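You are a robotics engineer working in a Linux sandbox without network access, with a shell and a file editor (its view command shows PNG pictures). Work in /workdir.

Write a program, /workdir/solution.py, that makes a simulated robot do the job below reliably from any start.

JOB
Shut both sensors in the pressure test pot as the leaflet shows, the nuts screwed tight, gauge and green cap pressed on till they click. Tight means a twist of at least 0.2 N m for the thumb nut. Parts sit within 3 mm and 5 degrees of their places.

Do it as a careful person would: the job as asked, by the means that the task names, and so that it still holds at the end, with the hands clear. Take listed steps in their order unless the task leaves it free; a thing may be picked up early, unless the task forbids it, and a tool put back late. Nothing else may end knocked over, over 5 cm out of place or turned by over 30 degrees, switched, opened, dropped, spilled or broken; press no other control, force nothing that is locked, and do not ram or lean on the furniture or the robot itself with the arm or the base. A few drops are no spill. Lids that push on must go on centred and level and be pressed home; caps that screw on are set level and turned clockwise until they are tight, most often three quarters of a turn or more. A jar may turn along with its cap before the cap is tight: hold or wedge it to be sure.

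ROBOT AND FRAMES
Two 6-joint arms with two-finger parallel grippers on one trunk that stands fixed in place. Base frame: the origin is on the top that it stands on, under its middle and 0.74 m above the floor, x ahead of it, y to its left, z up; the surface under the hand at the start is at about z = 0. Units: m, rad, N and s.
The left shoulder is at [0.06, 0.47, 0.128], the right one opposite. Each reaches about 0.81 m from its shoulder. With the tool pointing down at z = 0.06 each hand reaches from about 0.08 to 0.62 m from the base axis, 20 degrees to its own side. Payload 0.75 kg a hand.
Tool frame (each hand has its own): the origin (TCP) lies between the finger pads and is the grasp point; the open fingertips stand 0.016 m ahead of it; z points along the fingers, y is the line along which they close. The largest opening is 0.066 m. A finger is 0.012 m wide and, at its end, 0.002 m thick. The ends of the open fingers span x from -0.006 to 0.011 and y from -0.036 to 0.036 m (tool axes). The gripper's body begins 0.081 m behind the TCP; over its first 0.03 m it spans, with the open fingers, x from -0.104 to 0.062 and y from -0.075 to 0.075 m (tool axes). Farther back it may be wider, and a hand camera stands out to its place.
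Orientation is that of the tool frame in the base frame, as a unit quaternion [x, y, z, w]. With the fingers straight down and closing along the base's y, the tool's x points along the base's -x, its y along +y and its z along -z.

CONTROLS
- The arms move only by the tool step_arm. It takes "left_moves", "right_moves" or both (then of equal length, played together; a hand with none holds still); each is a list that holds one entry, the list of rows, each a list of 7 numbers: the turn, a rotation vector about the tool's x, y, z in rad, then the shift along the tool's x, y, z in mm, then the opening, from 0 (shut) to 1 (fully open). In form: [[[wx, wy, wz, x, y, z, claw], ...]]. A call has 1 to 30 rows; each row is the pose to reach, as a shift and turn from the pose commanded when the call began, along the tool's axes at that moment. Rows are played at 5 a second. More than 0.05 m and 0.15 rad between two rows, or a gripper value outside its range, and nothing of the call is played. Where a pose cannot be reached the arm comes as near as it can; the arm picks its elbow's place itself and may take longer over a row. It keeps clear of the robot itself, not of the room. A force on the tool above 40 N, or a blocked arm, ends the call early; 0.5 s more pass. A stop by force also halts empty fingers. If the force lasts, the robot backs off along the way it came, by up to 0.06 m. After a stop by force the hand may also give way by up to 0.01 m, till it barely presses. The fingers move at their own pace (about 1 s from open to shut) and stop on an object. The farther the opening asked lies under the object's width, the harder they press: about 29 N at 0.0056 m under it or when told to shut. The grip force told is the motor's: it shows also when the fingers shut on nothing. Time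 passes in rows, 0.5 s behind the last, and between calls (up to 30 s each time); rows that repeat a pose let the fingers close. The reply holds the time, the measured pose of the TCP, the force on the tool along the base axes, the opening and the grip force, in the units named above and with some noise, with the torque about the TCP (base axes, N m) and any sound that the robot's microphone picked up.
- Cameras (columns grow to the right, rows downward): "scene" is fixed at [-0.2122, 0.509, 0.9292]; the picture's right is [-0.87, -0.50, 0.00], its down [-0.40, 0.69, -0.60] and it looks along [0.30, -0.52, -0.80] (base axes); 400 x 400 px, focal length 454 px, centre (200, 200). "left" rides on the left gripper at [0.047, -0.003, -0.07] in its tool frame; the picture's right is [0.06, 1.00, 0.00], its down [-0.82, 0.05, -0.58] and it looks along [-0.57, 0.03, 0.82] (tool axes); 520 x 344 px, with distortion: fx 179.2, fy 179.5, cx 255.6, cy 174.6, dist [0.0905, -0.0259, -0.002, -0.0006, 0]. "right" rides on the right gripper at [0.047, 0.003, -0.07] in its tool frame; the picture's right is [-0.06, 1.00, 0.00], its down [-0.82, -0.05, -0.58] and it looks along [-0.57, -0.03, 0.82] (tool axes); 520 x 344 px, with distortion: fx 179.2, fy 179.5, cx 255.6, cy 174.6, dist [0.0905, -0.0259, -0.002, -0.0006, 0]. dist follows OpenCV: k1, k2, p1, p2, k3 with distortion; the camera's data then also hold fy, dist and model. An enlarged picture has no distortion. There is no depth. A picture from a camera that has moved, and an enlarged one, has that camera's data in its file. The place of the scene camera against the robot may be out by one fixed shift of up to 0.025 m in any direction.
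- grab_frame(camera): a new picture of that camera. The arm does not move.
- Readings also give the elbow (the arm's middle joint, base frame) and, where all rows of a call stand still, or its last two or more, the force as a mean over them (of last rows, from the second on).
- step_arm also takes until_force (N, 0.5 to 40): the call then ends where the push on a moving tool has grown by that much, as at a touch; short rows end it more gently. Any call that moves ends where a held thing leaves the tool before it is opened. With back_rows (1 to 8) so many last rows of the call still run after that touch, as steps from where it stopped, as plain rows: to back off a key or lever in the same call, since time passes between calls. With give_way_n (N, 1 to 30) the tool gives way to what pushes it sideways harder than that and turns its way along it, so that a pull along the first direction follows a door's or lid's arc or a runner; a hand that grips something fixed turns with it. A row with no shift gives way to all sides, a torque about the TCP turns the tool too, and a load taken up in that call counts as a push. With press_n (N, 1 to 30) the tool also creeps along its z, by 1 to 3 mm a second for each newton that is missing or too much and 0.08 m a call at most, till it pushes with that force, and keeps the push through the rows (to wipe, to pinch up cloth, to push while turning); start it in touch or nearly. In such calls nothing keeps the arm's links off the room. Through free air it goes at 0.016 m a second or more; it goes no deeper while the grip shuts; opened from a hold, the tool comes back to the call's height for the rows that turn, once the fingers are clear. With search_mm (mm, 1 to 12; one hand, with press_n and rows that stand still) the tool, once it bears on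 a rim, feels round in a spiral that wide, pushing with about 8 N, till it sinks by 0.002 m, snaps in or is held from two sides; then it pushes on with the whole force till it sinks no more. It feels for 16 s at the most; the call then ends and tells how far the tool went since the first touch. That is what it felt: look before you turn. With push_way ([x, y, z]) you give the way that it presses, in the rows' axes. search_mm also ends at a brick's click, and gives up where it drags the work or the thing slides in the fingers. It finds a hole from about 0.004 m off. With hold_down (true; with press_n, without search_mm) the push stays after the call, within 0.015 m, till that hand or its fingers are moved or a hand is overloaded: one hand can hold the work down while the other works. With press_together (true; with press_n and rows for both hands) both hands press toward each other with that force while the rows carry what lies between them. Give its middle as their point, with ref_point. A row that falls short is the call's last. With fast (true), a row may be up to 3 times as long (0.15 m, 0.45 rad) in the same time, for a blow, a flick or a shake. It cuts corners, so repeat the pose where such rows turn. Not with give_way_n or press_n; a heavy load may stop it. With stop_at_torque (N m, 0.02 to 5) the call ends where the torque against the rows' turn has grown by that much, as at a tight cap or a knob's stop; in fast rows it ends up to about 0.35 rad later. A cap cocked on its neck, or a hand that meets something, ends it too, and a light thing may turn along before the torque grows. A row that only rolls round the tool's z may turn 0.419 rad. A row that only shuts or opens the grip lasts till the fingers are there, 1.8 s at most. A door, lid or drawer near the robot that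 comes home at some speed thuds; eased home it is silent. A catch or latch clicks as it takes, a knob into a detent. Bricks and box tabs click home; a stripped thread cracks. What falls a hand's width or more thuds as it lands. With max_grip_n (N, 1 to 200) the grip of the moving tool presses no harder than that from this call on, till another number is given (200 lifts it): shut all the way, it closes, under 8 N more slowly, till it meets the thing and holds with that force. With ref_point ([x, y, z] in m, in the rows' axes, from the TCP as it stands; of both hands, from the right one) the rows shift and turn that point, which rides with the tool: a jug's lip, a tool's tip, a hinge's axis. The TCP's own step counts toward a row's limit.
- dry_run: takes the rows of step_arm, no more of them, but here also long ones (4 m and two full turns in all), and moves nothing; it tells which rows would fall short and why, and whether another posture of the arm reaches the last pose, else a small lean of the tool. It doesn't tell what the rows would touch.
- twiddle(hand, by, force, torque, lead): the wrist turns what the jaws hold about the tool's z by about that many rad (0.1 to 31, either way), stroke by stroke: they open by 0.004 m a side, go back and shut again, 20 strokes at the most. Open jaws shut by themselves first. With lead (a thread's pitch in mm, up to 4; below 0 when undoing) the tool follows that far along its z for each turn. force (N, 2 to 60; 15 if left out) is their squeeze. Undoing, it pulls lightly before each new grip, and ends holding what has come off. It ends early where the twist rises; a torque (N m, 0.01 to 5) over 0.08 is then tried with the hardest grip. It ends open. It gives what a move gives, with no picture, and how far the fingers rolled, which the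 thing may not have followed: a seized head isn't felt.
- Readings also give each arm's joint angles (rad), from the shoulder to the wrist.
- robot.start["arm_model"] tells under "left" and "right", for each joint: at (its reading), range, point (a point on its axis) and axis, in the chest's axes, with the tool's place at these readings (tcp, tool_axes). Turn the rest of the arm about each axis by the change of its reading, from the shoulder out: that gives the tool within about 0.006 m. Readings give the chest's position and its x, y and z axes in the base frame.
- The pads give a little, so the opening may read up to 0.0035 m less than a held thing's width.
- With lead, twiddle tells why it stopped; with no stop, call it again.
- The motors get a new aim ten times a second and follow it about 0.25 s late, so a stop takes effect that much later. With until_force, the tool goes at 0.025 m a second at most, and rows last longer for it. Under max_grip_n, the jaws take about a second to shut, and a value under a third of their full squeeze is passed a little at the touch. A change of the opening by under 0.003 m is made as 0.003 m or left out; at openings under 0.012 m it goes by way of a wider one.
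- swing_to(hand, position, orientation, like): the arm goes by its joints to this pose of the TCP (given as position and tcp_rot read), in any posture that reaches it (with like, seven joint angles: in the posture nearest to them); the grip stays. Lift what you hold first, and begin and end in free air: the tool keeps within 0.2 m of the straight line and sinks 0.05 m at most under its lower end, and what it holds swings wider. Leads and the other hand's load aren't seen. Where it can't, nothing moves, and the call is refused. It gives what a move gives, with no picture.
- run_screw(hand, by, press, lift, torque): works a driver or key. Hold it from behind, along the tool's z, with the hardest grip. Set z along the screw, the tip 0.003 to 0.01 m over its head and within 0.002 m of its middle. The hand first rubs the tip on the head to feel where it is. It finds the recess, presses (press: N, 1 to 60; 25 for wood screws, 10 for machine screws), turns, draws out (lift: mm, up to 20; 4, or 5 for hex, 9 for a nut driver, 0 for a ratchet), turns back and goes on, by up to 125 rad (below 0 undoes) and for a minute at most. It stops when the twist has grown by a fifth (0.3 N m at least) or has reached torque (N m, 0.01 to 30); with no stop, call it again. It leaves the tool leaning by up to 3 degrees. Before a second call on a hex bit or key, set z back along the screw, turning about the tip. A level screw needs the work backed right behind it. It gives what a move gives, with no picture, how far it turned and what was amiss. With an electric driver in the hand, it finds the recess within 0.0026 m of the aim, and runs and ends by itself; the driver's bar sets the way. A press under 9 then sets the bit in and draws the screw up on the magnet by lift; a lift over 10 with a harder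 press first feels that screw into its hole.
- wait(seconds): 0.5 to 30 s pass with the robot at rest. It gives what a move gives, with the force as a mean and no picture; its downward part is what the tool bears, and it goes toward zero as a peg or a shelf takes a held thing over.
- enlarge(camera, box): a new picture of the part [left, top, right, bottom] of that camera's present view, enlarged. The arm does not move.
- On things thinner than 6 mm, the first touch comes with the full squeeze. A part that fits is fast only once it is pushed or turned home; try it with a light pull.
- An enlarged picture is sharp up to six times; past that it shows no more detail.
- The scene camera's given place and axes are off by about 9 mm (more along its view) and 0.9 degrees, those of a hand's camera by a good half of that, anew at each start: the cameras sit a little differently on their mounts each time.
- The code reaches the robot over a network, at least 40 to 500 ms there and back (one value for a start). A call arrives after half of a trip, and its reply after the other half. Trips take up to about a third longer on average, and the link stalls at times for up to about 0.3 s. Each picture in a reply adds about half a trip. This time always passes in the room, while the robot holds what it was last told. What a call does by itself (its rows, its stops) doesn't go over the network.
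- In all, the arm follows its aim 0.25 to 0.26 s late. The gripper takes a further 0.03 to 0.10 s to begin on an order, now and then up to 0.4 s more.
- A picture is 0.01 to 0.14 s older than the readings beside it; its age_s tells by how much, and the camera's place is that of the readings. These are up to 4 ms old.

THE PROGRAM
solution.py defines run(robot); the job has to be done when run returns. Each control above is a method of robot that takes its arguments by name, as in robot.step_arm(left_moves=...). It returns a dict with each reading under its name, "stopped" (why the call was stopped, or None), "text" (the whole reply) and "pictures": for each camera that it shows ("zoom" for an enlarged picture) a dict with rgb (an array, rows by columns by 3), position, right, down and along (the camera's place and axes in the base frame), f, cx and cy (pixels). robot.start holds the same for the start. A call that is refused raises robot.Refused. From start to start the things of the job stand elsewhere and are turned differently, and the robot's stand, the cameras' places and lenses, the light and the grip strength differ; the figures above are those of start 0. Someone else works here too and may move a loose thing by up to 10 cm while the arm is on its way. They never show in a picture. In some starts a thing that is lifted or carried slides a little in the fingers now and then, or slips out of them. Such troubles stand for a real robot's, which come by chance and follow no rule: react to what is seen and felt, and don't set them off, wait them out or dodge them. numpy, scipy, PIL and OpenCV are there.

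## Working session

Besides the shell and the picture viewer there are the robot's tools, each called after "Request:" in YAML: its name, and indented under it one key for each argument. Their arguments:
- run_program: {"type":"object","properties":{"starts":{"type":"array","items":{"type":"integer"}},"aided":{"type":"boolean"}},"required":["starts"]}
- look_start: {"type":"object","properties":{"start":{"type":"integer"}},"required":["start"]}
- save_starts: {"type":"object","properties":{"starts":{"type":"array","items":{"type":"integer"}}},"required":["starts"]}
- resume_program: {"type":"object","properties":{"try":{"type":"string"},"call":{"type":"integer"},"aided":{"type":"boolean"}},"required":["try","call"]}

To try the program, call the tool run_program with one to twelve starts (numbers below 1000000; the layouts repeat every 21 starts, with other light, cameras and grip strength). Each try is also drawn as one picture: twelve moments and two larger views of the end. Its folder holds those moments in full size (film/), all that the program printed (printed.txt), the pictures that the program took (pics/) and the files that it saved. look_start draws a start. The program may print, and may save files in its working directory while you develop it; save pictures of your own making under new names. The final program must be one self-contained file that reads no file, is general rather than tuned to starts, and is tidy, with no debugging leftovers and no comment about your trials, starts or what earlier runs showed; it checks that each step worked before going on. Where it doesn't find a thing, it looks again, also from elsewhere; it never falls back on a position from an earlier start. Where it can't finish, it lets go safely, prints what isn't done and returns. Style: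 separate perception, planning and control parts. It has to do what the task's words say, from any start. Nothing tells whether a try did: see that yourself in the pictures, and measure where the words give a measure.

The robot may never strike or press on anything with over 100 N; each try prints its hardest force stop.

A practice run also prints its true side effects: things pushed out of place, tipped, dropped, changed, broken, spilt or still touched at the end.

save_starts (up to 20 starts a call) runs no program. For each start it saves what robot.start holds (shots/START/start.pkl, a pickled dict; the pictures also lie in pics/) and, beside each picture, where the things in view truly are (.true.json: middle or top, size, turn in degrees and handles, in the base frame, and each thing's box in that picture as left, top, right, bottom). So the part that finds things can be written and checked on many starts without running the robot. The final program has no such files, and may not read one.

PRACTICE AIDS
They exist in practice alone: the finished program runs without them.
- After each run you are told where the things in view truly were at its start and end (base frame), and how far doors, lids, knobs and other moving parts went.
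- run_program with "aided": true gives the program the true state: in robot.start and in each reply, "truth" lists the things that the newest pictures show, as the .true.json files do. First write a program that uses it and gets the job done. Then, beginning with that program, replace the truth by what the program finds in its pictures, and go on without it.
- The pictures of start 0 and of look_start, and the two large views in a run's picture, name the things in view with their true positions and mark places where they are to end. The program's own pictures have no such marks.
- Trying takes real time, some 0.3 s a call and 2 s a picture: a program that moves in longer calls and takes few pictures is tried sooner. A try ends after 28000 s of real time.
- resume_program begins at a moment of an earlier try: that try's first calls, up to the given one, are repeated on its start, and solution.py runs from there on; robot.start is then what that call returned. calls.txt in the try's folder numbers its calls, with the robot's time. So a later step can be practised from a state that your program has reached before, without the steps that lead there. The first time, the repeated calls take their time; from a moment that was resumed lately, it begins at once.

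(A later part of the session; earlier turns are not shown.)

Request:
run_program:
  starts: [37,38,39,40,29,54,21,23,24,53,57,46]
  aided: true

```text
start 37: the program ran to its end; ended at 1395 s after 781 calls; force stops 0; side effects: none; picture: runs/049_start37/film.png
truly, at the start (base frame, m): test pot base middle [0.156, 0.019, 0.065], turned 94.0 degrees; lower seal middle [0.218, -0.182, 0.012], turned 98.0 degrees; sensor cradle middle [0.192, -0.338, 0.01], turned 102.0 degrees; finished sensor middle [0.278, 0.19, 0.038], turned 92.0 degrees; finished sensor middle [0.244, 0.189, 0.038], turned 92.0 degrees; clear barrel middle [0.054, -0.309, 0.045], turned 91.0 degrees; upper seal middle [0.047, -0.161, 0.004], turned 65.0 degrees; pot lid middle [0.069, 0.21, 0.018], turned 93.0 degrees; thumb nut middle [0.161, 0.33, 0.008], turned 118.0 degrees; thumb nut middle [0.103, 0.327, 0.008], turned 102.0 degrees; thumb nut middle [0.013, 0.327, 0.008], turned 89.0 degrees; pressure gauge middle [0.258, 0.266, 0.027], turned 92.0 degrees; inlet cap middle [0.332, 0.324, 0.007], turned 109.0 degrees; seal rest middle [0.218, -0.182, 0.005], turned 98.0 degrees; sensor holder middle [0.26, 0.22, 0.008], turned 92.0 degrees
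truly, at the end (base frame, m): test pot base middle [0.155, 0.019, 0.065], turned 92.0 degrees; lower seal middle [0.14, 0.018, 0.017], turned 97.0 degrees; sensor cradle middle [0.14, 0.018, 0.036], turned -88.0 degrees; finished sensor middle [0.149, 0.019, 0.067], turned 92.0 degrees; finished sensor middle [0.129, 0.017, 0.067], turned 92.0 degrees; clear barrel middle [0.14, 0.017, 0.065], turned 132.0 degrees; pot lid middle [0.139, 0.018, 0.125], turned 92.0 degrees; thumb nut middle [0.173, -0.034, 0.128], turned -165.0 degrees; thumb nut middle [0.078, 0.016, 0.128], turned 41.0 degrees; thumb nut middle [0.169, 0.073, 0.128], turned 41.0 degrees; pressure gauge middle [0.139, 0.018, 0.153], turned 92.0 degrees; inlet cap middle [0.231, 0.022, 0.031], turned -112.0 degrees; seal rest middle [0.218, -0.183, 0.005], turned 97.0 degrees; sensor holder middle [0.259, 0.22, 0.008], turned 92.0 degrees
[781] The pot is shut.

start 38: the program ran to its end; ended at 1788 s after 843 calls; force stops 0; side effects: none; picture: runs/049_start38/film.png
truly, at the start (base frame, m): test pot base middle [0.181, -0.02, 0.065], turned -92.0 degrees; lower seal middle [0.062, 0.2, 0.012], turned -79.0 degrees; sensor cradle middle [0.058, 0.323, 0.01], turned -113.0 degrees; finished sensor middle [0.023, -0.186, 0.038], turned -105.0 degrees; finished sensor middle [0.056, -0.194, 0.038], turned -105.0 degrees; clear barrel middle [0.222, 0.334, 0.045], turned -86.0 degrees; upper seal middle [0.257, 0.147, 0.004], turned -69.0 degrees; pot lid middle [0.194, -0.206, 0.018], turned -99.0 degrees; thumb nut middle [0.115, -0.358, 0.008], turned -72.0 degrees; thumb nut middle [0.31, -0.275, 0.008], turned -94.0 degrees; thumb nut middle [0.294, -0.352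, 0.008], turned -114.0 degrees; pressure gauge middle [0.02, -0.264, 0.027], turned -105.0 degrees; safety goggles middle [0.6, 0.54, 0.037], turned -76.0 degrees
truly, at the end (base frame, m): test pot base middle [0.191, -0.024, 0.065], turned -93.0 degrees; lower seal middle [0.205, -0.024, 0.017], turned -85.0 degrees; sensor cradle middle [0.206, -0.024, 0.036], turned 87.0 degrees; finished sensor middle [0.196, -0.023, 0.067], turned -93.0 degrees; finished sensor middle [0.216, -0.024, 0.067], turned -93.0 degrees; clear barrel middle [0.206, -0.024, 0.065], turned -91.0 degrees; pot lid middle [0.206, -0.023, 0.125], turned -93.0 degrees; thumb nut middle [0.172, -0.076, 0.128], turned -177.0 degrees; thumb nut middle [0.177, 0.031, 0.128], turned -129.0 degrees; thumb nut middle [0.268, -0.028, 0.128], turned -178.0 degrees; pressure gauge middle [0.206, -0.023, 0.153], turned -97.0 degrees; inlet cap middle [0.115, -0.02, 0.031], turned -6.0 degrees; safety goggles middle [0.6, 0.54, 0.037], turned -76.0 degrees
[282] Trouble: the lid is not down
[370] Trouble: the lid is not down
[843] The pot is shut.

start 39: the program ran to its end; ended at 760 s after 346 calls; force stops 0; side effects: none; picture: runs/049_start39/film.png
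truly, at the start (base frame, m): test pot base middle [0.155, 0.007, 0.065], turned 91.0 degrees; lower seal middle [0.249, -0.177, 0.012], turned 67.0 degrees; sensor cradle middle [0.194, -0.364, 0.01], turned 80.0 degrees; finished sensor middle [0.305, 0.186, 0.038], turned 109.0 degrees; finished sensor middle [0.273, 0.175, 0.038], turned 109.0 degrees; clear barrel middle [0.084, -0.316, 0.045], turned 98.0 degrees; upper seal middle [0.095, -0.166, 0.004], turned 71.0 degrees; pot lid middle [0.017, 0.202, 0.018], turned 80.0 degrees; thumb nut middle [0.094, 0.348, 0.008], turned 129.0 degrees; thumb nut middle [0.01, 0.339, 0.008], turned 76.0 degrees; pressure gauge middle [0.264, 0.252, 0.027], turned 109.0 degrees; sensor holder middle [0.279, 0.208, 0.008], turned 109.0 degrees; seal rest middle [0.249, -0.177, 0.005], turned 67.0 degrees
truly, at the end (base frame, m): test pot base middle [0.155, 0.007, 0.065], turned 91.0 degrees; lower seal middle [0.14, 0.007, 0.017], turned 79.0 degrees; sensor cradle middle [0.139, 0.007, 0.036], turned -89.0 degrees; finished sensor middle [0.149, 0.007, 0.067], turned 91.0 degrees; finished sensor middle [0.129, 0.007, 0.067], turned 91.0 degrees; clear barrel middle [0.14, 0.006, 0.065], turned -179.0 degrees; pot lid middle [0.14, 0.007, 0.126], turned 91.0 degrees; thumb nut middle [0.163, 0.225, 0.008], turned 90.0 degrees; thumb nut middle [0.035, 0.39, 0.008], turned 107.0 degrees; thumb nut middle [0.01, 0.339, 0.008], turned 76.0 degrees; pressure gauge middle [0.264, 0.252, 0.027], turned 109.0 degrees; inlet cap middle [0.199, 0.258, 0.007], turned 95.0 degrees; sensor holder middle [0.279, 0.209, 0.008], turned 109.0 degrees; seal rest middle [0.245, -0.176, 0.005], turned 72.0 degrees
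[280] Trouble: the nut 1 is not where it was
[287] Trouble: no hand can bring the nut 1 to its place
[293] Trouble: no hand can bring the nut 1 to its place
[335] Trouble: the nut 1 is not to be found
[342] Trouble: no hand can bring the nut 1 to its place
[342] Giving up: Trouble('all tries with the nut 1 have failed')
[346] Not done: 14 steps from put on nut 1

start 40: the program ran to its end; ended at 1358 s after 743 calls; force stops 0; side effects: none; picture: runs/049_start40/film.png
truly, at the start (base frame, m): test pot base middle [0.224, -0.001, 0.065], turned -86.0 degrees; lower seal middle [0.056, 0.197, 0.012], turned -101.0 degrees; sensor cradle middle [0.051, 0.331, 0.01], turned -91.0 degrees; finished sensor middle [0.041, -0.132, 0.038], turned -87.0 degrees; finished sensor middle [0.075, -0.13, 0.038], turned -87.0 degrees; clear barrel middle [0.205, 0.319, 0.045], turned -98.0 degrees; upper seal middle [0.231, 0.167, 0.004], turned -103.0 degrees; pot lid middle [0.206, -0.206, 0.018], turned -99.0 degrees; thumb nut middle [0.147, -0.369, 0.008], turned -86.0 degrees; thumb nut middle [0.193, -0.366, 0.008], turned -99.0 degrees; thumb nut middle [0.336, -0.336, 0.008], turned -90.0 degrees; pressure gauge middle [0.062, -0.207, 0.027], turned -87.0 degrees; inlet cap middle [0.001, -0.274, 0.007], turned -64.0 degrees; safety goggles middle [0.6, 0.54, 0.037], turned -76.0 degrees; sensor holder middle [0.059, -0.161, 0.008], turned -87.0 degrees; leaflet middle [0.486, -0.007, 0.133], turned -81.0 degrees
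truly, at the end (base frame, m): test pot base middle [0.227, -0.005, 0.065], turned -91.0 degrees; lower seal middle [0.242, -0.005, 0.017], turned -77.0 degrees; sensor cradle middle [0.242, -0.005, 0.036], turned -91.0 degrees; finished sensor middle [0.232, -0.006, 0.067], turned -90.0 degrees; finished sensor middle [0.252, -0.005, 0.067], turned -90.0 degrees; clear barrel middle [0.242, -0.005, 0.065], turned -120.0 degrees; pot lid middle [0.243, -0.005, 0.125], turned -91.0 degrees; thumb nut middle [0.304, -0.006, 0.128], turned 115.0 degrees; thumb nut middle [0.212, 0.049, 0.128], turned 142.0 degrees; thumb nut middle [0.211, -0.058, 0.128], turned -125.0 degrees; pressure gauge middle [0.243, -0.005, 0.153], turned -91.0 degrees; inlet cap middle [0.151, -0.004, 0.031], turned -68.0 degrees; safety goggles middle [0.6, 0.54, 0.037], turned -76.0 degrees; sensor holder middle [0.059, -0.162, 0.008], turned -87.0 degrees; leaflet middle [0.486, -0.007, 0.133], turned -81.0 degrees; box of wood screws middle [0.64, -0.55, 0.026], turned -98.0 degrees
[743] The pot is shut.

start 29: the program ran to its end; ended at 1600 s after 760 calls; force stops 0; side effects: none; picture: runs/049_start29/film.png
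truly, at the start (base frame, m): test pot base middle [0.173, 0.003, 0.065], turned 104.0 degrees; lower seal middle [0.266, -0.205, 0.012], turned 79.0 degrees; sensor cradle middle [0.246, -0.338, 0.01], turned 102.0 degrees; finished sensor middle [0.295, 0.179, 0.038], turned 75.0 degrees; finished sensor middle [0.262, 0.188, 0.038], turned 75.0 degrees; clear barrel middle [0.11, -0.324, 0.045], turned 128.0 degrees; upper seal middle [0.075, -0.161, 0.004], turned 91.0 degrees; pot lid middle [0.004, 0.19, 0.018], turned 93.0 degrees; thumb nut middle [0.188, 0.235, 0.008], turned 127.0 degrees; thumb nut middle [0.152, 0.303, 0.008], turned 70.0 degrees; thumb nut middle [-0.08, 0.313, 0.008], turned 113.0 degrees; pressure gauge middle [0.298, 0.257, 0.027], turned 75.0 degrees; inlet cap middle [0.27, 0.325, 0.007], turned 96.0 degrees; sensor holder middle [0.286, 0.212, 0.008], turned 75.0 degrees; seal rest middle [0.266, -0.205, 0.005], turned 79.0 degrees
truly, at the end (base frame, m): test pot base middle [0.173, 0.001, 0.065], turned 102.0 degrees; lower seal middle [0.159, -0.002, 0.017], turned 87.0 degrees; sensor cradle middle [0.159, -0.002, 0.036], turned 101.0 degrees; finished sensor middle [0.169, 0.0, 0.067], turned 101.0 degrees; finished sensor middle [0.148, -0.004, 0.067], turned 101.0 degrees; clear barrel middle [0.158, -0.002, 0.065], turned 57.0 degrees; pot lid middle [0.159, -0.002, 0.125], turned 101.0 degrees; thumb nut middle [0.2, -0.048, 0.128], turned 119.0 degrees; thumb nut middle [0.098, -0.014, 0.128], turned 5.0 degrees; thumb nut middle [0.178, 0.057, 0.128], turned 80.0 degrees; pressure gauge middle [0.159, -0.002, 0.153], turned 75.0 degrees; inlet cap middle [0.248, 0.016, 0.031], turned 78.0 degrees; sensor holder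 middle [0.288, 0.213, 0.008], turned 75.0 degrees; seal rest middle [0.266, -0.204, 0.005], turned 79.0 degrees
[215] tamp upper seal [ 0.25 -0.76  2.63] 2.8
[760] The pot is shut.

start 54: the program ran to its end; ended at 1469 s after 716 calls; force stops 0; side effects: none; picture: runs/049_start54/film.png
truly, at the start (base frame, m): test pot base middle [0.169, -0.006, 0.065], turned 84.0 degrees; lower seal middle [0.27, -0.204, 0.012], turned 95.0 degrees; sensor cradle middle [0.23, -0.368, 0.01], turned 98.0 degrees; finished sensor middle [0.284, 0.172, 0.038], turned 101.0 degrees; finished sensor middle [0.251, 0.165, 0.038], turned 101.0 degrees; clear barrel middle [0.089, -0.306, 0.045], turned 68.0 degrees; upper seal middle [0.063, -0.183, 0.004], turned 100.0 degrees; pot lid middle [0.099, 0.208, 0.018], turned 103.0 degrees; thumb nut middle [0.129, 0.369, 0.008], turned 74.0 degrees; thumb nut middle [0.082, 0.338, 0.008], turned 100.0 degrees; thumb nut middle [-0.029, 0.258, 0.008], turned 109.0 degrees; pressure gauge middle [0.252, 0.243, 0.027], turned 101.0 degrees; inlet cap middle [0.246, 0.345, 0.007], turned 80.0 degrees; seal rest middle [0.27, -0.204, 0.005], turned 95.0 degrees; sensor holder middle [0.261, 0.198, 0.008], turned 101.0 degrees
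truly, at the end (base frame, m): test pot base middle [0.17, -0.005, 0.065], turned 82.0 degrees; lower seal middle [0.154, -0.003, 0.017], turned 93.0 degrees; sensor cradle middle [0.154, -0.003, 0.036], turned -98.0 degrees; finished sensor middle [0.164, -0.004, 0.067], turned 83.0 degrees; finished sensor middle [0.144, -0.002, 0.067], turned 82.0 degrees; clear barrel middle [0.155, -0.003, 0.065], turned 108.0 degrees; pot lid middle [0.155, -0.004, 0.125], turned 82.0 degrees; thumb nut middle [0.193, 0.046, 0.128], turned 147.0 degrees; thumb nut middle [0.093, 0.006, 0.128], turned 161.0 degrees; thumb nut middle [0.178, -0.06, 0.128], turned 42.0 degrees; pressure gauge middle [0.155, -0.004, 0.153], turned 103.0 degrees; inlet cap middle [0.245, -0.015, 0.031], turned 79.0 degrees; seal rest middle [0.27, -0.205, 0.005], turned 94.0 degrees; sensor holder middle [0.261, 0.199, 0.008], turned 101.0 degrees
[716] The pot is shut.

start 21: the program ran to its end; ended at 1323 s after 694 calls; force stops 0; side effects: none; picture: runs/049_start21/film.png
truly, at the start (base frame, m): test pot base middle [0.195, -0.022, 0.065], turned -90.0 degrees; lower seal middle [0.031, 0.144, 0.012], turned -80.0 degrees; sensor cradle middle [-0.01, 0.258, 0.01], turned -88.0 degrees; finished sensor middle [0.041, -0.19, 0.038], turned -68.0 degrees; finished sensor middle [0.072, -0.177, 0.038], turned -68.0 degrees; clear barrel middle [0.189, 0.306, 0.045], turned -89.0 degrees; upper seal middle [0.254, 0.171, 0.004], turned -85.0 degrees; pot lid middle [0.273, -0.213, 0.018], turned -80.0 degrees; thumb nut middle [0.216, -0.366, 0.008], turned -96.0 degrees; thumb nut middle [0.164, -0.373, 0.008], turned -81.0 degrees; thumb nut middle [0.292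, -0.349, 0.008], turned -85.0 degrees; pressure gauge middle [0.085, -0.254, 0.027], turned -68.0 degrees; inlet cap middle [0.099, -0.336, 0.007], turned -66.0 degrees; safety goggles middle [0.6, 0.54, 0.037], turned -76.0 degrees; sensor holder middle [0.068, -0.212, 0.008], turned -68.0 degrees
truly, at the end (base frame, m): test pot base middle [0.197, -0.025, 0.065], turned -90.0 degrees; lower seal middle [0.213, -0.025, 0.017], turned -83.0 degrees; sensor cradle middle [0.212, -0.025, 0.036], turned -91.0 degrees; finished sensor middle [0.202, -0.024, 0.067], turned -91.0 degrees; finished sensor middle [0.223, -0.025, 0.067], turned -91.0 degrees; clear barrel middle [0.213, -0.025, 0.065], turned -85.0 degrees; pot lid middle [0.213, -0.024, 0.125], turned -90.0 degrees; thumb nut middle [0.274, -0.025, 0.128], turned 81.0 degrees; thumb nut middle [0.181, -0.078, 0.128], turned 153.0 degrees; thumb nut middle [0.182, 0.029, 0.128], turned -114.0 degrees; pressure gauge middle [0.213, -0.024, 0.153], turned -73.0 degrees; inlet cap middle [0.121, -0.024, 0.031], turned 57.0 degrees; safety goggles middle [0.6, 0.54, 0.037], turned -76.0 degrees; sensor holder middle [0.068, -0.213, 0.008], turned -68.0 degrees
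[204] tamp upper seal [0.97 0.01 2.69] 2.7
[694] The pot is shut.

start 23: the program ran to its end; ended at 1491 s after 718 calls; force stops 0; side effects: none; picture: runs/049_start23/film.png
truly, at the start (base frame, m): test pot base middle [0.206, -0.005, 0.065], turned -88.0 degrees; lower seal middle [0.047, 0.154, 0.012], turned -71.0 degrees; sensor cradle middle [0.031, 0.311, 0.01], turned -103.0 degrees; finished sensor middle [0.013, -0.14, 0.038], turned -87.0 degrees; finished sensor middle [0.047, -0.138, 0.038], turned -87.0 degrees; clear barrel middle [0.187, 0.32, 0.045], turned -79.0 degrees; upper seal middle [0.242, 0.172, 0.004], turned -82.0 degrees; pot lid middle [0.195, -0.21, 0.018], turned -78.0 degrees; thumb nut middle [0.027, -0.307, 0.008], turned -69.0 degrees; thumb nut middle [0.114, -0.355, 0.008], turned -100.0 degrees; thumb nut middle [0.339, -0.315, 0.008], turned -113.0 degrees; pressure gauge middle [0.035, -0.215, 0.027], turned -87.0 degrees; inlet cap middle [0.106, -0.318, 0.007], turned -88.0 degrees; safety goggles middle [0.6, 0.54, 0.037], turned -76.0 degrees
truly, at the end (base frame, m): test pot base middle [0.205, -0.01, 0.065], turned -91.0 degrees; lower seal middle [0.219, -0.01, 0.017], turned -40.0 degrees; sensor cradle middle [0.22, -0.01, 0.036], turned -91.0 degrees; finished sensor middle [0.209, -0.01, 0.067], turned -91.0 degrees; finished sensor middle [0.23, -0.01, 0.067], turned -91.0 degrees; clear barrel middle [0.221, -0.01, 0.065], turned -97.0 degrees; pot lid middle [0.22, -0.01, 0.125], turned -91.0 degrees; thumb nut middle [0.282, -0.011, 0.128], turned -55.0 degrees; thumb nut middle [0.188, -0.063, 0.128], turned 142.0 degrees; thumb nut middle [0.19, 0.044, 0.128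], turned 165.0 degrees; pressure gauge middle [0.22, -0.01, 0.153], turned -84.0 degrees; inlet cap middle [0.129, -0.009, 0.031], turned 48.0 degrees; safety goggles middle [0.6, 0.54, 0.037], turned -76.0 degrees
[653] Trouble: the gauge is not down
[718] The pot is shut.

start 24: the program ran to its end; ended at 1509 s after 761 calls; force stops 0; side effects: none; picture: runs/049_start24/film.png
truly, at the start (base frame, m): test pot base middle [0.186, -0.009, 0.065], turned -88.0 degrees; lower seal middle [0.055, 0.149, 0.012], turned -97.0 degrees; sensor cradle middle [0.045, 0.322, 0.01], turned -110.0 degrees; finished sensor middle [0.049, -0.171, 0.038], turned -103.0 degrees; finished sensor middle [0.083, -0.179, 0.038], turned -103.0 degrees; clear barrel middle [0.221, 0.367, 0.045], turned -116.0 degrees; upper seal middle [0.286, 0.189, 0.004], turned -112.0 degrees; pot lid middle [0.209, -0.203, 0.018], turned -80.0 degrees; thumb nut middle [0.135, -0.343, 0.008], turned -100.0 degrees; thumb nut middle [0.186, -0.368, 0.008], turned -99.0 degrees; thumb nut middle [0.288, -0.346, 0.008], turned -81.0 degrees; pressure gauge middle [0.049, -0.249, 0.027], turned -103.0 degrees; inlet cap middle [0.046, -0.328, 0.007], turned -123.0 degrees; safety goggles middle [0.6, 0.54, 0.037], turned -76.0 degrees; box of wood screws middle [0.64, -0.55, 0.026], turned -98.0 degrees; leaflet middle [0.531, -0.084, 0.133], turned -83.0 degrees
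truly, at the end (base frame, m): test pot base middle [0.191, -0.013, 0.065], turned -86.0 degrees; lower seal middle [0.207, -0.012, 0.017], turned -103.0 degrees; sensor cradle middle [0.206, -0.012, 0.036], turned 94.0 degrees; finished sensor middle [0.196, -0.013, 0.067], turned -86.0 degrees; finished sensor middle [0.216, -0.012, 0.067], turned -86.0 degrees; clear barrel middle [0.206, -0.011, 0.065], turned -112.0 degrees; upper seal middle [0.206, -0.012, 0.109], turned -134.0 degrees; pot lid middle [0.207, -0.012, 0.125], turned -86.0 degrees; thumb nut middle [0.172, 0.04, 0.128], turned 178.0 degrees; thumb nut middle [0.268, -0.007, 0.128], turned 115.0 degrees; thumb nut middle [0.179, -0.067, 0.128], turned -110.0 degrees; pressure gauge middle [0.207, -0.012, 0.153], turned -107.0 degrees; inlet cap middle [0.116, -0.018, 0.031], turned -18.0 degrees; safety goggles middle [0.6, 0.54, 0.037], turned -76.0 degrees; box of wood screws middle [0.64, -0.55, 0.026], turned -98.0 degrees; leaflet middle [0.531, -0.084, 0.133], turned -83.0 degrees
[383] STOPPED stopped in row 7 (right hand): the held thing left the tool; the commanded pose is now the measured one
[385] Trouble: the nut 2 is not in the hand
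[761] The pot is shut.

start 53: the program ran to its end; ended at 135 s after 48 calls; force stops 0; side effects: none; picture: runs/049_start53/film.png
truly, at the start (base frame, m): test pot base middle [0.167, -0.001, 0.065], turned -94.0 degrees; lower seal middle [0.065, 0.175, 0.012], turned -86.0 degrees; sensor cradle middle [0.08, 0.334, 0.01], turned -79.0 degrees; finished sensor middle [0.09, -0.149, 0.038], turned -119.0 degrees; finished sensor middle [0.12, -0.165, 0.038], turned -119.0 degrees; clear barrel middle [0.214, 0.304, 0.045], turned -93.0 degrees; upper seal middle [0.246, 0.171, 0.004], turned -84.0 degrees; pot lid middle [0.296, -0.209, 0.018], turned -91.0 degrees; thumb nut middle [0.126, -0.303, 0.008], turned -126.0 degrees; thumb nut middle [0.185, -0.352, 0.008], turned -84.0 degrees; thumb nut middle [0.127, -0.369, 0.008], turned -88.0 degrees; pressure gauge middle [0.069, -0.224, 0.027], turned -119.0 degrees; inlet cap middle [0.012, -0.308, 0.007], turned -97.0 degrees; safety goggles middle [0.6, 0.54, 0.037], turned -76.0 degrees; sensor holder middle [0.091, -0.183, 0.008], turned -119.0 degrees; leaflet middle [0.516, -0.046, 0.133], turned -93.0 degrees
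truly, at the end (base frame, m): test pot base middle [0.167, -0.001, 0.065], turned -94.0 degrees; lower seal middle [0.065, 0.175, 0.012], turned -86.0 degrees; sensor cradle middle [0.08, 0.334, 0.01], turned -79.0 degrees; finished sensor middle [0.09, -0.149, 0.038], turned -119.0 degrees; finished sensor middle [0.12, -0.165, 0.038], turned -119.0 degrees; clear barrel middle [0.214, 0.304, 0.045], turned -93.0 degrees; upper seal middle [0.246, 0.171, 0.004], turned -84.0 degrees; pot lid middle [0.296, -0.209, 0.018], turned -91.0 degrees; thumb nut middle [0.126, -0.303, 0.008], turned -126.0 degrees; thumb nut middle [0.185, -0.352, 0.008], turned -84.0 degrees; thumb nut middle [0.127, -0.369, 0.008], turned -88.0 degrees; pressure gauge middle [0.069, -0.224, 0.027], turned -119.0 degrees; inlet cap middle [0.012, -0.308, 0.007], turned -97.0 degrees; safety goggles middle [0.6, 0.54, 0.037], turned -76.0 degrees; sensor holder middle [0.091, -0.183, 0.008], turned -119.0 degrees; leaflet middle [0.516, -0.046, 0.133], turned -93.0 degrees
[42] STOPPED stopped in row 22 (right hand): the arm was blocked (hand on the robot's body); the commanded pose is now the 
[44] Giving up: Trouble('the right arm was stopped on its way')
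[48] Not done: 22 steps from make room round the base

start 57: the program ran to its end; ended at 1736 s after 816 calls; force stops 0; side effects: none; picture: runs/049_start57/film.png
truly, at the start (base frame, m): test pot base middle [0.161, 0.018, 0.065], turned -93.0 degrees; lower seal middle [0.059, 0.204, 0.012], turned -81.0 degrees; sensor cradle middle [0.043, 0.329, 0.01], turned -68.0 degrees; finished sensor middle [0.077, -0.162, 0.038], turned -58.0 degrees; finished sensor middle [0.106, -0.145, 0.038], turned -58.0 degrees; clear barrel middle [0.213, 0.346, 0.045], turned -81.0 degrees; upper seal middle [0.252, 0.181, 0.004], turned -104.0 degrees; pot lid middle [0.296, -0.19, 0.018], turned -92.0 degrees; thumb nut middle [0.024, -0.308, 0.008], turned -82.0 degrees; thumb nut middle [0.124, -0.322, 0.008], turned -60.0 degrees; thumb nut middle [0.237, -0.362, 0.008], turned -60.0 degrees; pressure gauge middle [0.131, -0.218, 0.027], turned -58.0 degrees; inlet cap middle [0.068, -0.322, 0.007], turned -92.0 degrees; safety goggles middle [0.6, 0.54, 0.037], turned -76.0 degrees; box of wood screws middle [0.64, -0.55, 0.026], turned -98.0 degrees; sensor holder middle [0.107, -0.179, 0.008], turned -58.0 degrees
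truly, at the end (base frame, m): test pot base middle [0.189, 0.018, 0.065], turned -95.0 degrees; lower seal middle [0.203, 0.017, 0.017], turned -87.0 degrees; sensor cradle middle [0.203, 0.017, 0.036], turned -95.0 degrees; finished sensor middle [0.194, 0.018, 0.067], turned -95.0 degrees; finished sensor middle [0.213, 0.016, 0.067], turned -94.0 degrees; clear barrel middle [0.204, 0.017, 0.065], turned -84.0 degrees; pot lid middle [0.204, 0.017, 0.125], turned -95.0 degrees; thumb nut middle [0.266, 0.012, 0.128], turned -62.0 degrees; thumb nut middle [0.177, 0.073, 0.128], turned 1.0 degrees; thumb nut middle [0.169, -0.034, 0.128], turned -100.0 degrees; pressure gauge middle [0.204, 0.017, 0.153], turned -45.0 degrees; inlet cap middle [0.113, 0.024, 0.031], turned -29.0 degrees; safety goggles middle [0.6, 0.54, 0.037], turned -76.0 degrees; sensor holder middle [0.108, -0.18, 0.008], turned -58.0 degrees
[68] tamp lower seal [-0.71  0.53  3.57] 5.8
[209] Trouble: the sensor 2 is not down
[816] The pot is shut.

start 46: the program ran to its end; ended at 1326 s after 713 calls; force stops 0; side effects: none; picture: runs/049_start46/film.png
truly, at the start (base frame, m): test pot base middle [0.244, -0.001, 0.065], turned -84.0 degrees; lower seal middle [0.045, 0.173, 0.012], turned -80.0 degrees; sensor cradle middle [0.098, 0.344, 0.01], turned -86.0 degrees; finished sensor middle [0.034, -0.183, 0.038], turned -86.0 degrees; finished sensor middle [0.068, -0.18, 0.038], turned -86.0 degrees; clear barrel middle [0.249, 0.328, 0.045], turned -112.0 degrees; upper seal middle [0.274, 0.182, 0.004], turned -84.0 degrees; pot lid middle [0.207, -0.22, 0.018], turned -89.0 degrees; thumb nut middle [0.129, -0.368, 0.008], turned -107.0 degrees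; thumb nut middle [0.209, -0.334, 0.008], turned -97.0 degrees; thumb nut middle [0.283, -0.345, 0.008], turned -101.0 degrees; pressure gauge middle [0.056, -0.257, 0.027], turned -86.0 degrees; safety goggles middle [0.6, 0.54, 0.037], turned -76.0 degrees; leaflet middle [0.492, -0.08, 0.133], turned -83.0 degrees; box of wood screws middle [0.64, -0.55, 0.026], turned -98.0 degrees; sensor holder middle [0.053, -0.211, 0.008], turned -86.0 degrees
truly, at the end (base frame, m): test pot base middle [0.244, 0.006, 0.065], turned -83.0 degrees; lower seal middle [0.259, 0.008, 0.017], turned -77.0 degrees; sensor cradle middle [0.259, 0.008, 0.036], turned -83.0 degrees; finished sensor middle [0.249, 0.006, 0.067], turned -83.0 degrees; finished sensor middle [0.269, 0.008, 0.067], turned -82.0 degrees; clear barrel middle [0.259, 0.009, 0.065], turned -103.0 degrees; upper seal middle [0.259, 0.008, 0.109], turned -103.0 degrees; pot lid middle [0.259, 0.008, 0.125], turned -83.0 degrees; thumb nut middle [0.222, 0.057, 0.128], turned 19.0 degrees; thumb nut middle [0.235, -0.049, 0.128], turned -134.0 degrees; thumb nut middle [0.321, 0.016, 0.128], turned 175.0 degrees; pressure gauge middle [0.259, 0.008, 0.153], turned -69.0 degrees; inlet cap middle [0.169, -0.004, 0.031], turned -5.0 degrees; safety goggles middle [0.6, 0.54, 0.037], turned -76.0 degrees; leaflet middle [0.492, -0.08, 0.133], turned -83.0 degrees; box of wood screws middle [0.64, -0.55, 0.026], turned -98.0 degrees
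[713] The pot is shut.
```

```bash
cd /workdir; ls; wc -l src/*.py; ls runs | tail -20; grep -v '\]   look\|votes\|stock\|CHECKP\|errors\|\]    left\|\]    right\|stroke' runs/049_start53/log.txt | tail -40
```

```text
calls.py
dev.py
dev_head.py
dev_tail.py
e10.py
e11.py
e12.py
e6.py
e7.py
e8.py
e9.py
ed.py
hook.py
kin_005_start0.pkl
kin_005_start1.pkl
lab.py
m.sh
mk.sh
mont.py
moved.py
old
p1.py
p2.py
p3.py
pics
rp.py
runs
shots
sim.py
slides.py
solution.py
src
start0
t1.py
t10.py
t11.py
t12.py
t13.py
t14.py
t15.py
t16.py
t17.py
t18.py
t19.py
t2.py
t20.py
t21.py
t22.py
t23.py
t24.py
t3.py
t30.py
t31.py
t32.py
t33.py
t34.py
t4.py
t40.py
t41.py
t42.py
t43.py
t44.py
t45.py
t46.py
t47.py
t48.py
t5.py
t50.py
t51.out
t51.py
t52.py
t6.py
t7.py
t8.py
t9.py
v
x.py
xlib.py
   310 src/a_geometry.py
    99 src/b_parts.py
   519 src/c_perception.py
   270 src/d_finder.py
   309 src/e_planning.py
   213 src/f_control.py
   510 src/g_job.py
  2230 total
049_start23
049_start24
049_start29
049_start37
049_start38
049_start39
049_start40
049_start46
049_start53
049_start54
049_start57
rp
rp_22
rp_26
rp_27
rp_28
rp_30
rp_31
rp_34
rp_35
[42|118s] STOPPED stopped in row 22 (right hand): the arm was blocked (hand on the robot's body); the commanded pose is now the 
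[44|120s] Giving up: Trouble('the right arm was stopped on its way')
[44|120s] Traceback (most recent call last):
  File "solution.py", line 2377, in full
    try: job.do()
         ~~~~~~^^
  File "solution.py", line 1747, in do
    self.survey()
    ~~~~~~~~~~~^^
  File "solution.py", line 2260, in <lambda>
    setattr(cls,name,lambda self,*a,**k: fn(orig,self,*a,**k))
                                         ~~^^^^^^^^^^^^^^^^^^
  File "solution.py", line 2344, in _
    orig(self); report(self)
    ~~~~^^^^^^
  File "solution.py", line 1790, in survey
    self.search(STOCK)
    ~~~~~~~~~~~^^^^^^^
  File "solution.py", line 1806, in search
    if self.visit(hand, (*spot, 0), (270, 310, 360), (85, 75, 62), turns=turns):
       ~~~~~~~~~~^^^^^^^^^^^^^^^^^^^^^^^^^^^^^^^^^^^^^^^^^^^^^^^^^^^^^^^^^^^^^^
  File "solution.py", line 1768, in visit
    self.arms[hand].go(q)
    ~~~~~~~~~~~~~~~~~~^^^
  File "solution.py", line 1658, in go
    self.travel(Room(self.belief, self.hand, ignore).route(goal, self.width))
    ~~~~~~~~~~~^^^^^^^^^^^^^^^^^^^^^^^^^^^^^^^^^^^^^^^^^^^^^^^^^^^^^^^^^^^^^^
  File "solution.py", line 1655, in travel
    raise Trouble('the %s arm was stopped on its way' % self.hand)
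<run_path>.Trouble: the right arm was stopped on its way

[48|135s] Not done: 22 steps from make room round the base
```

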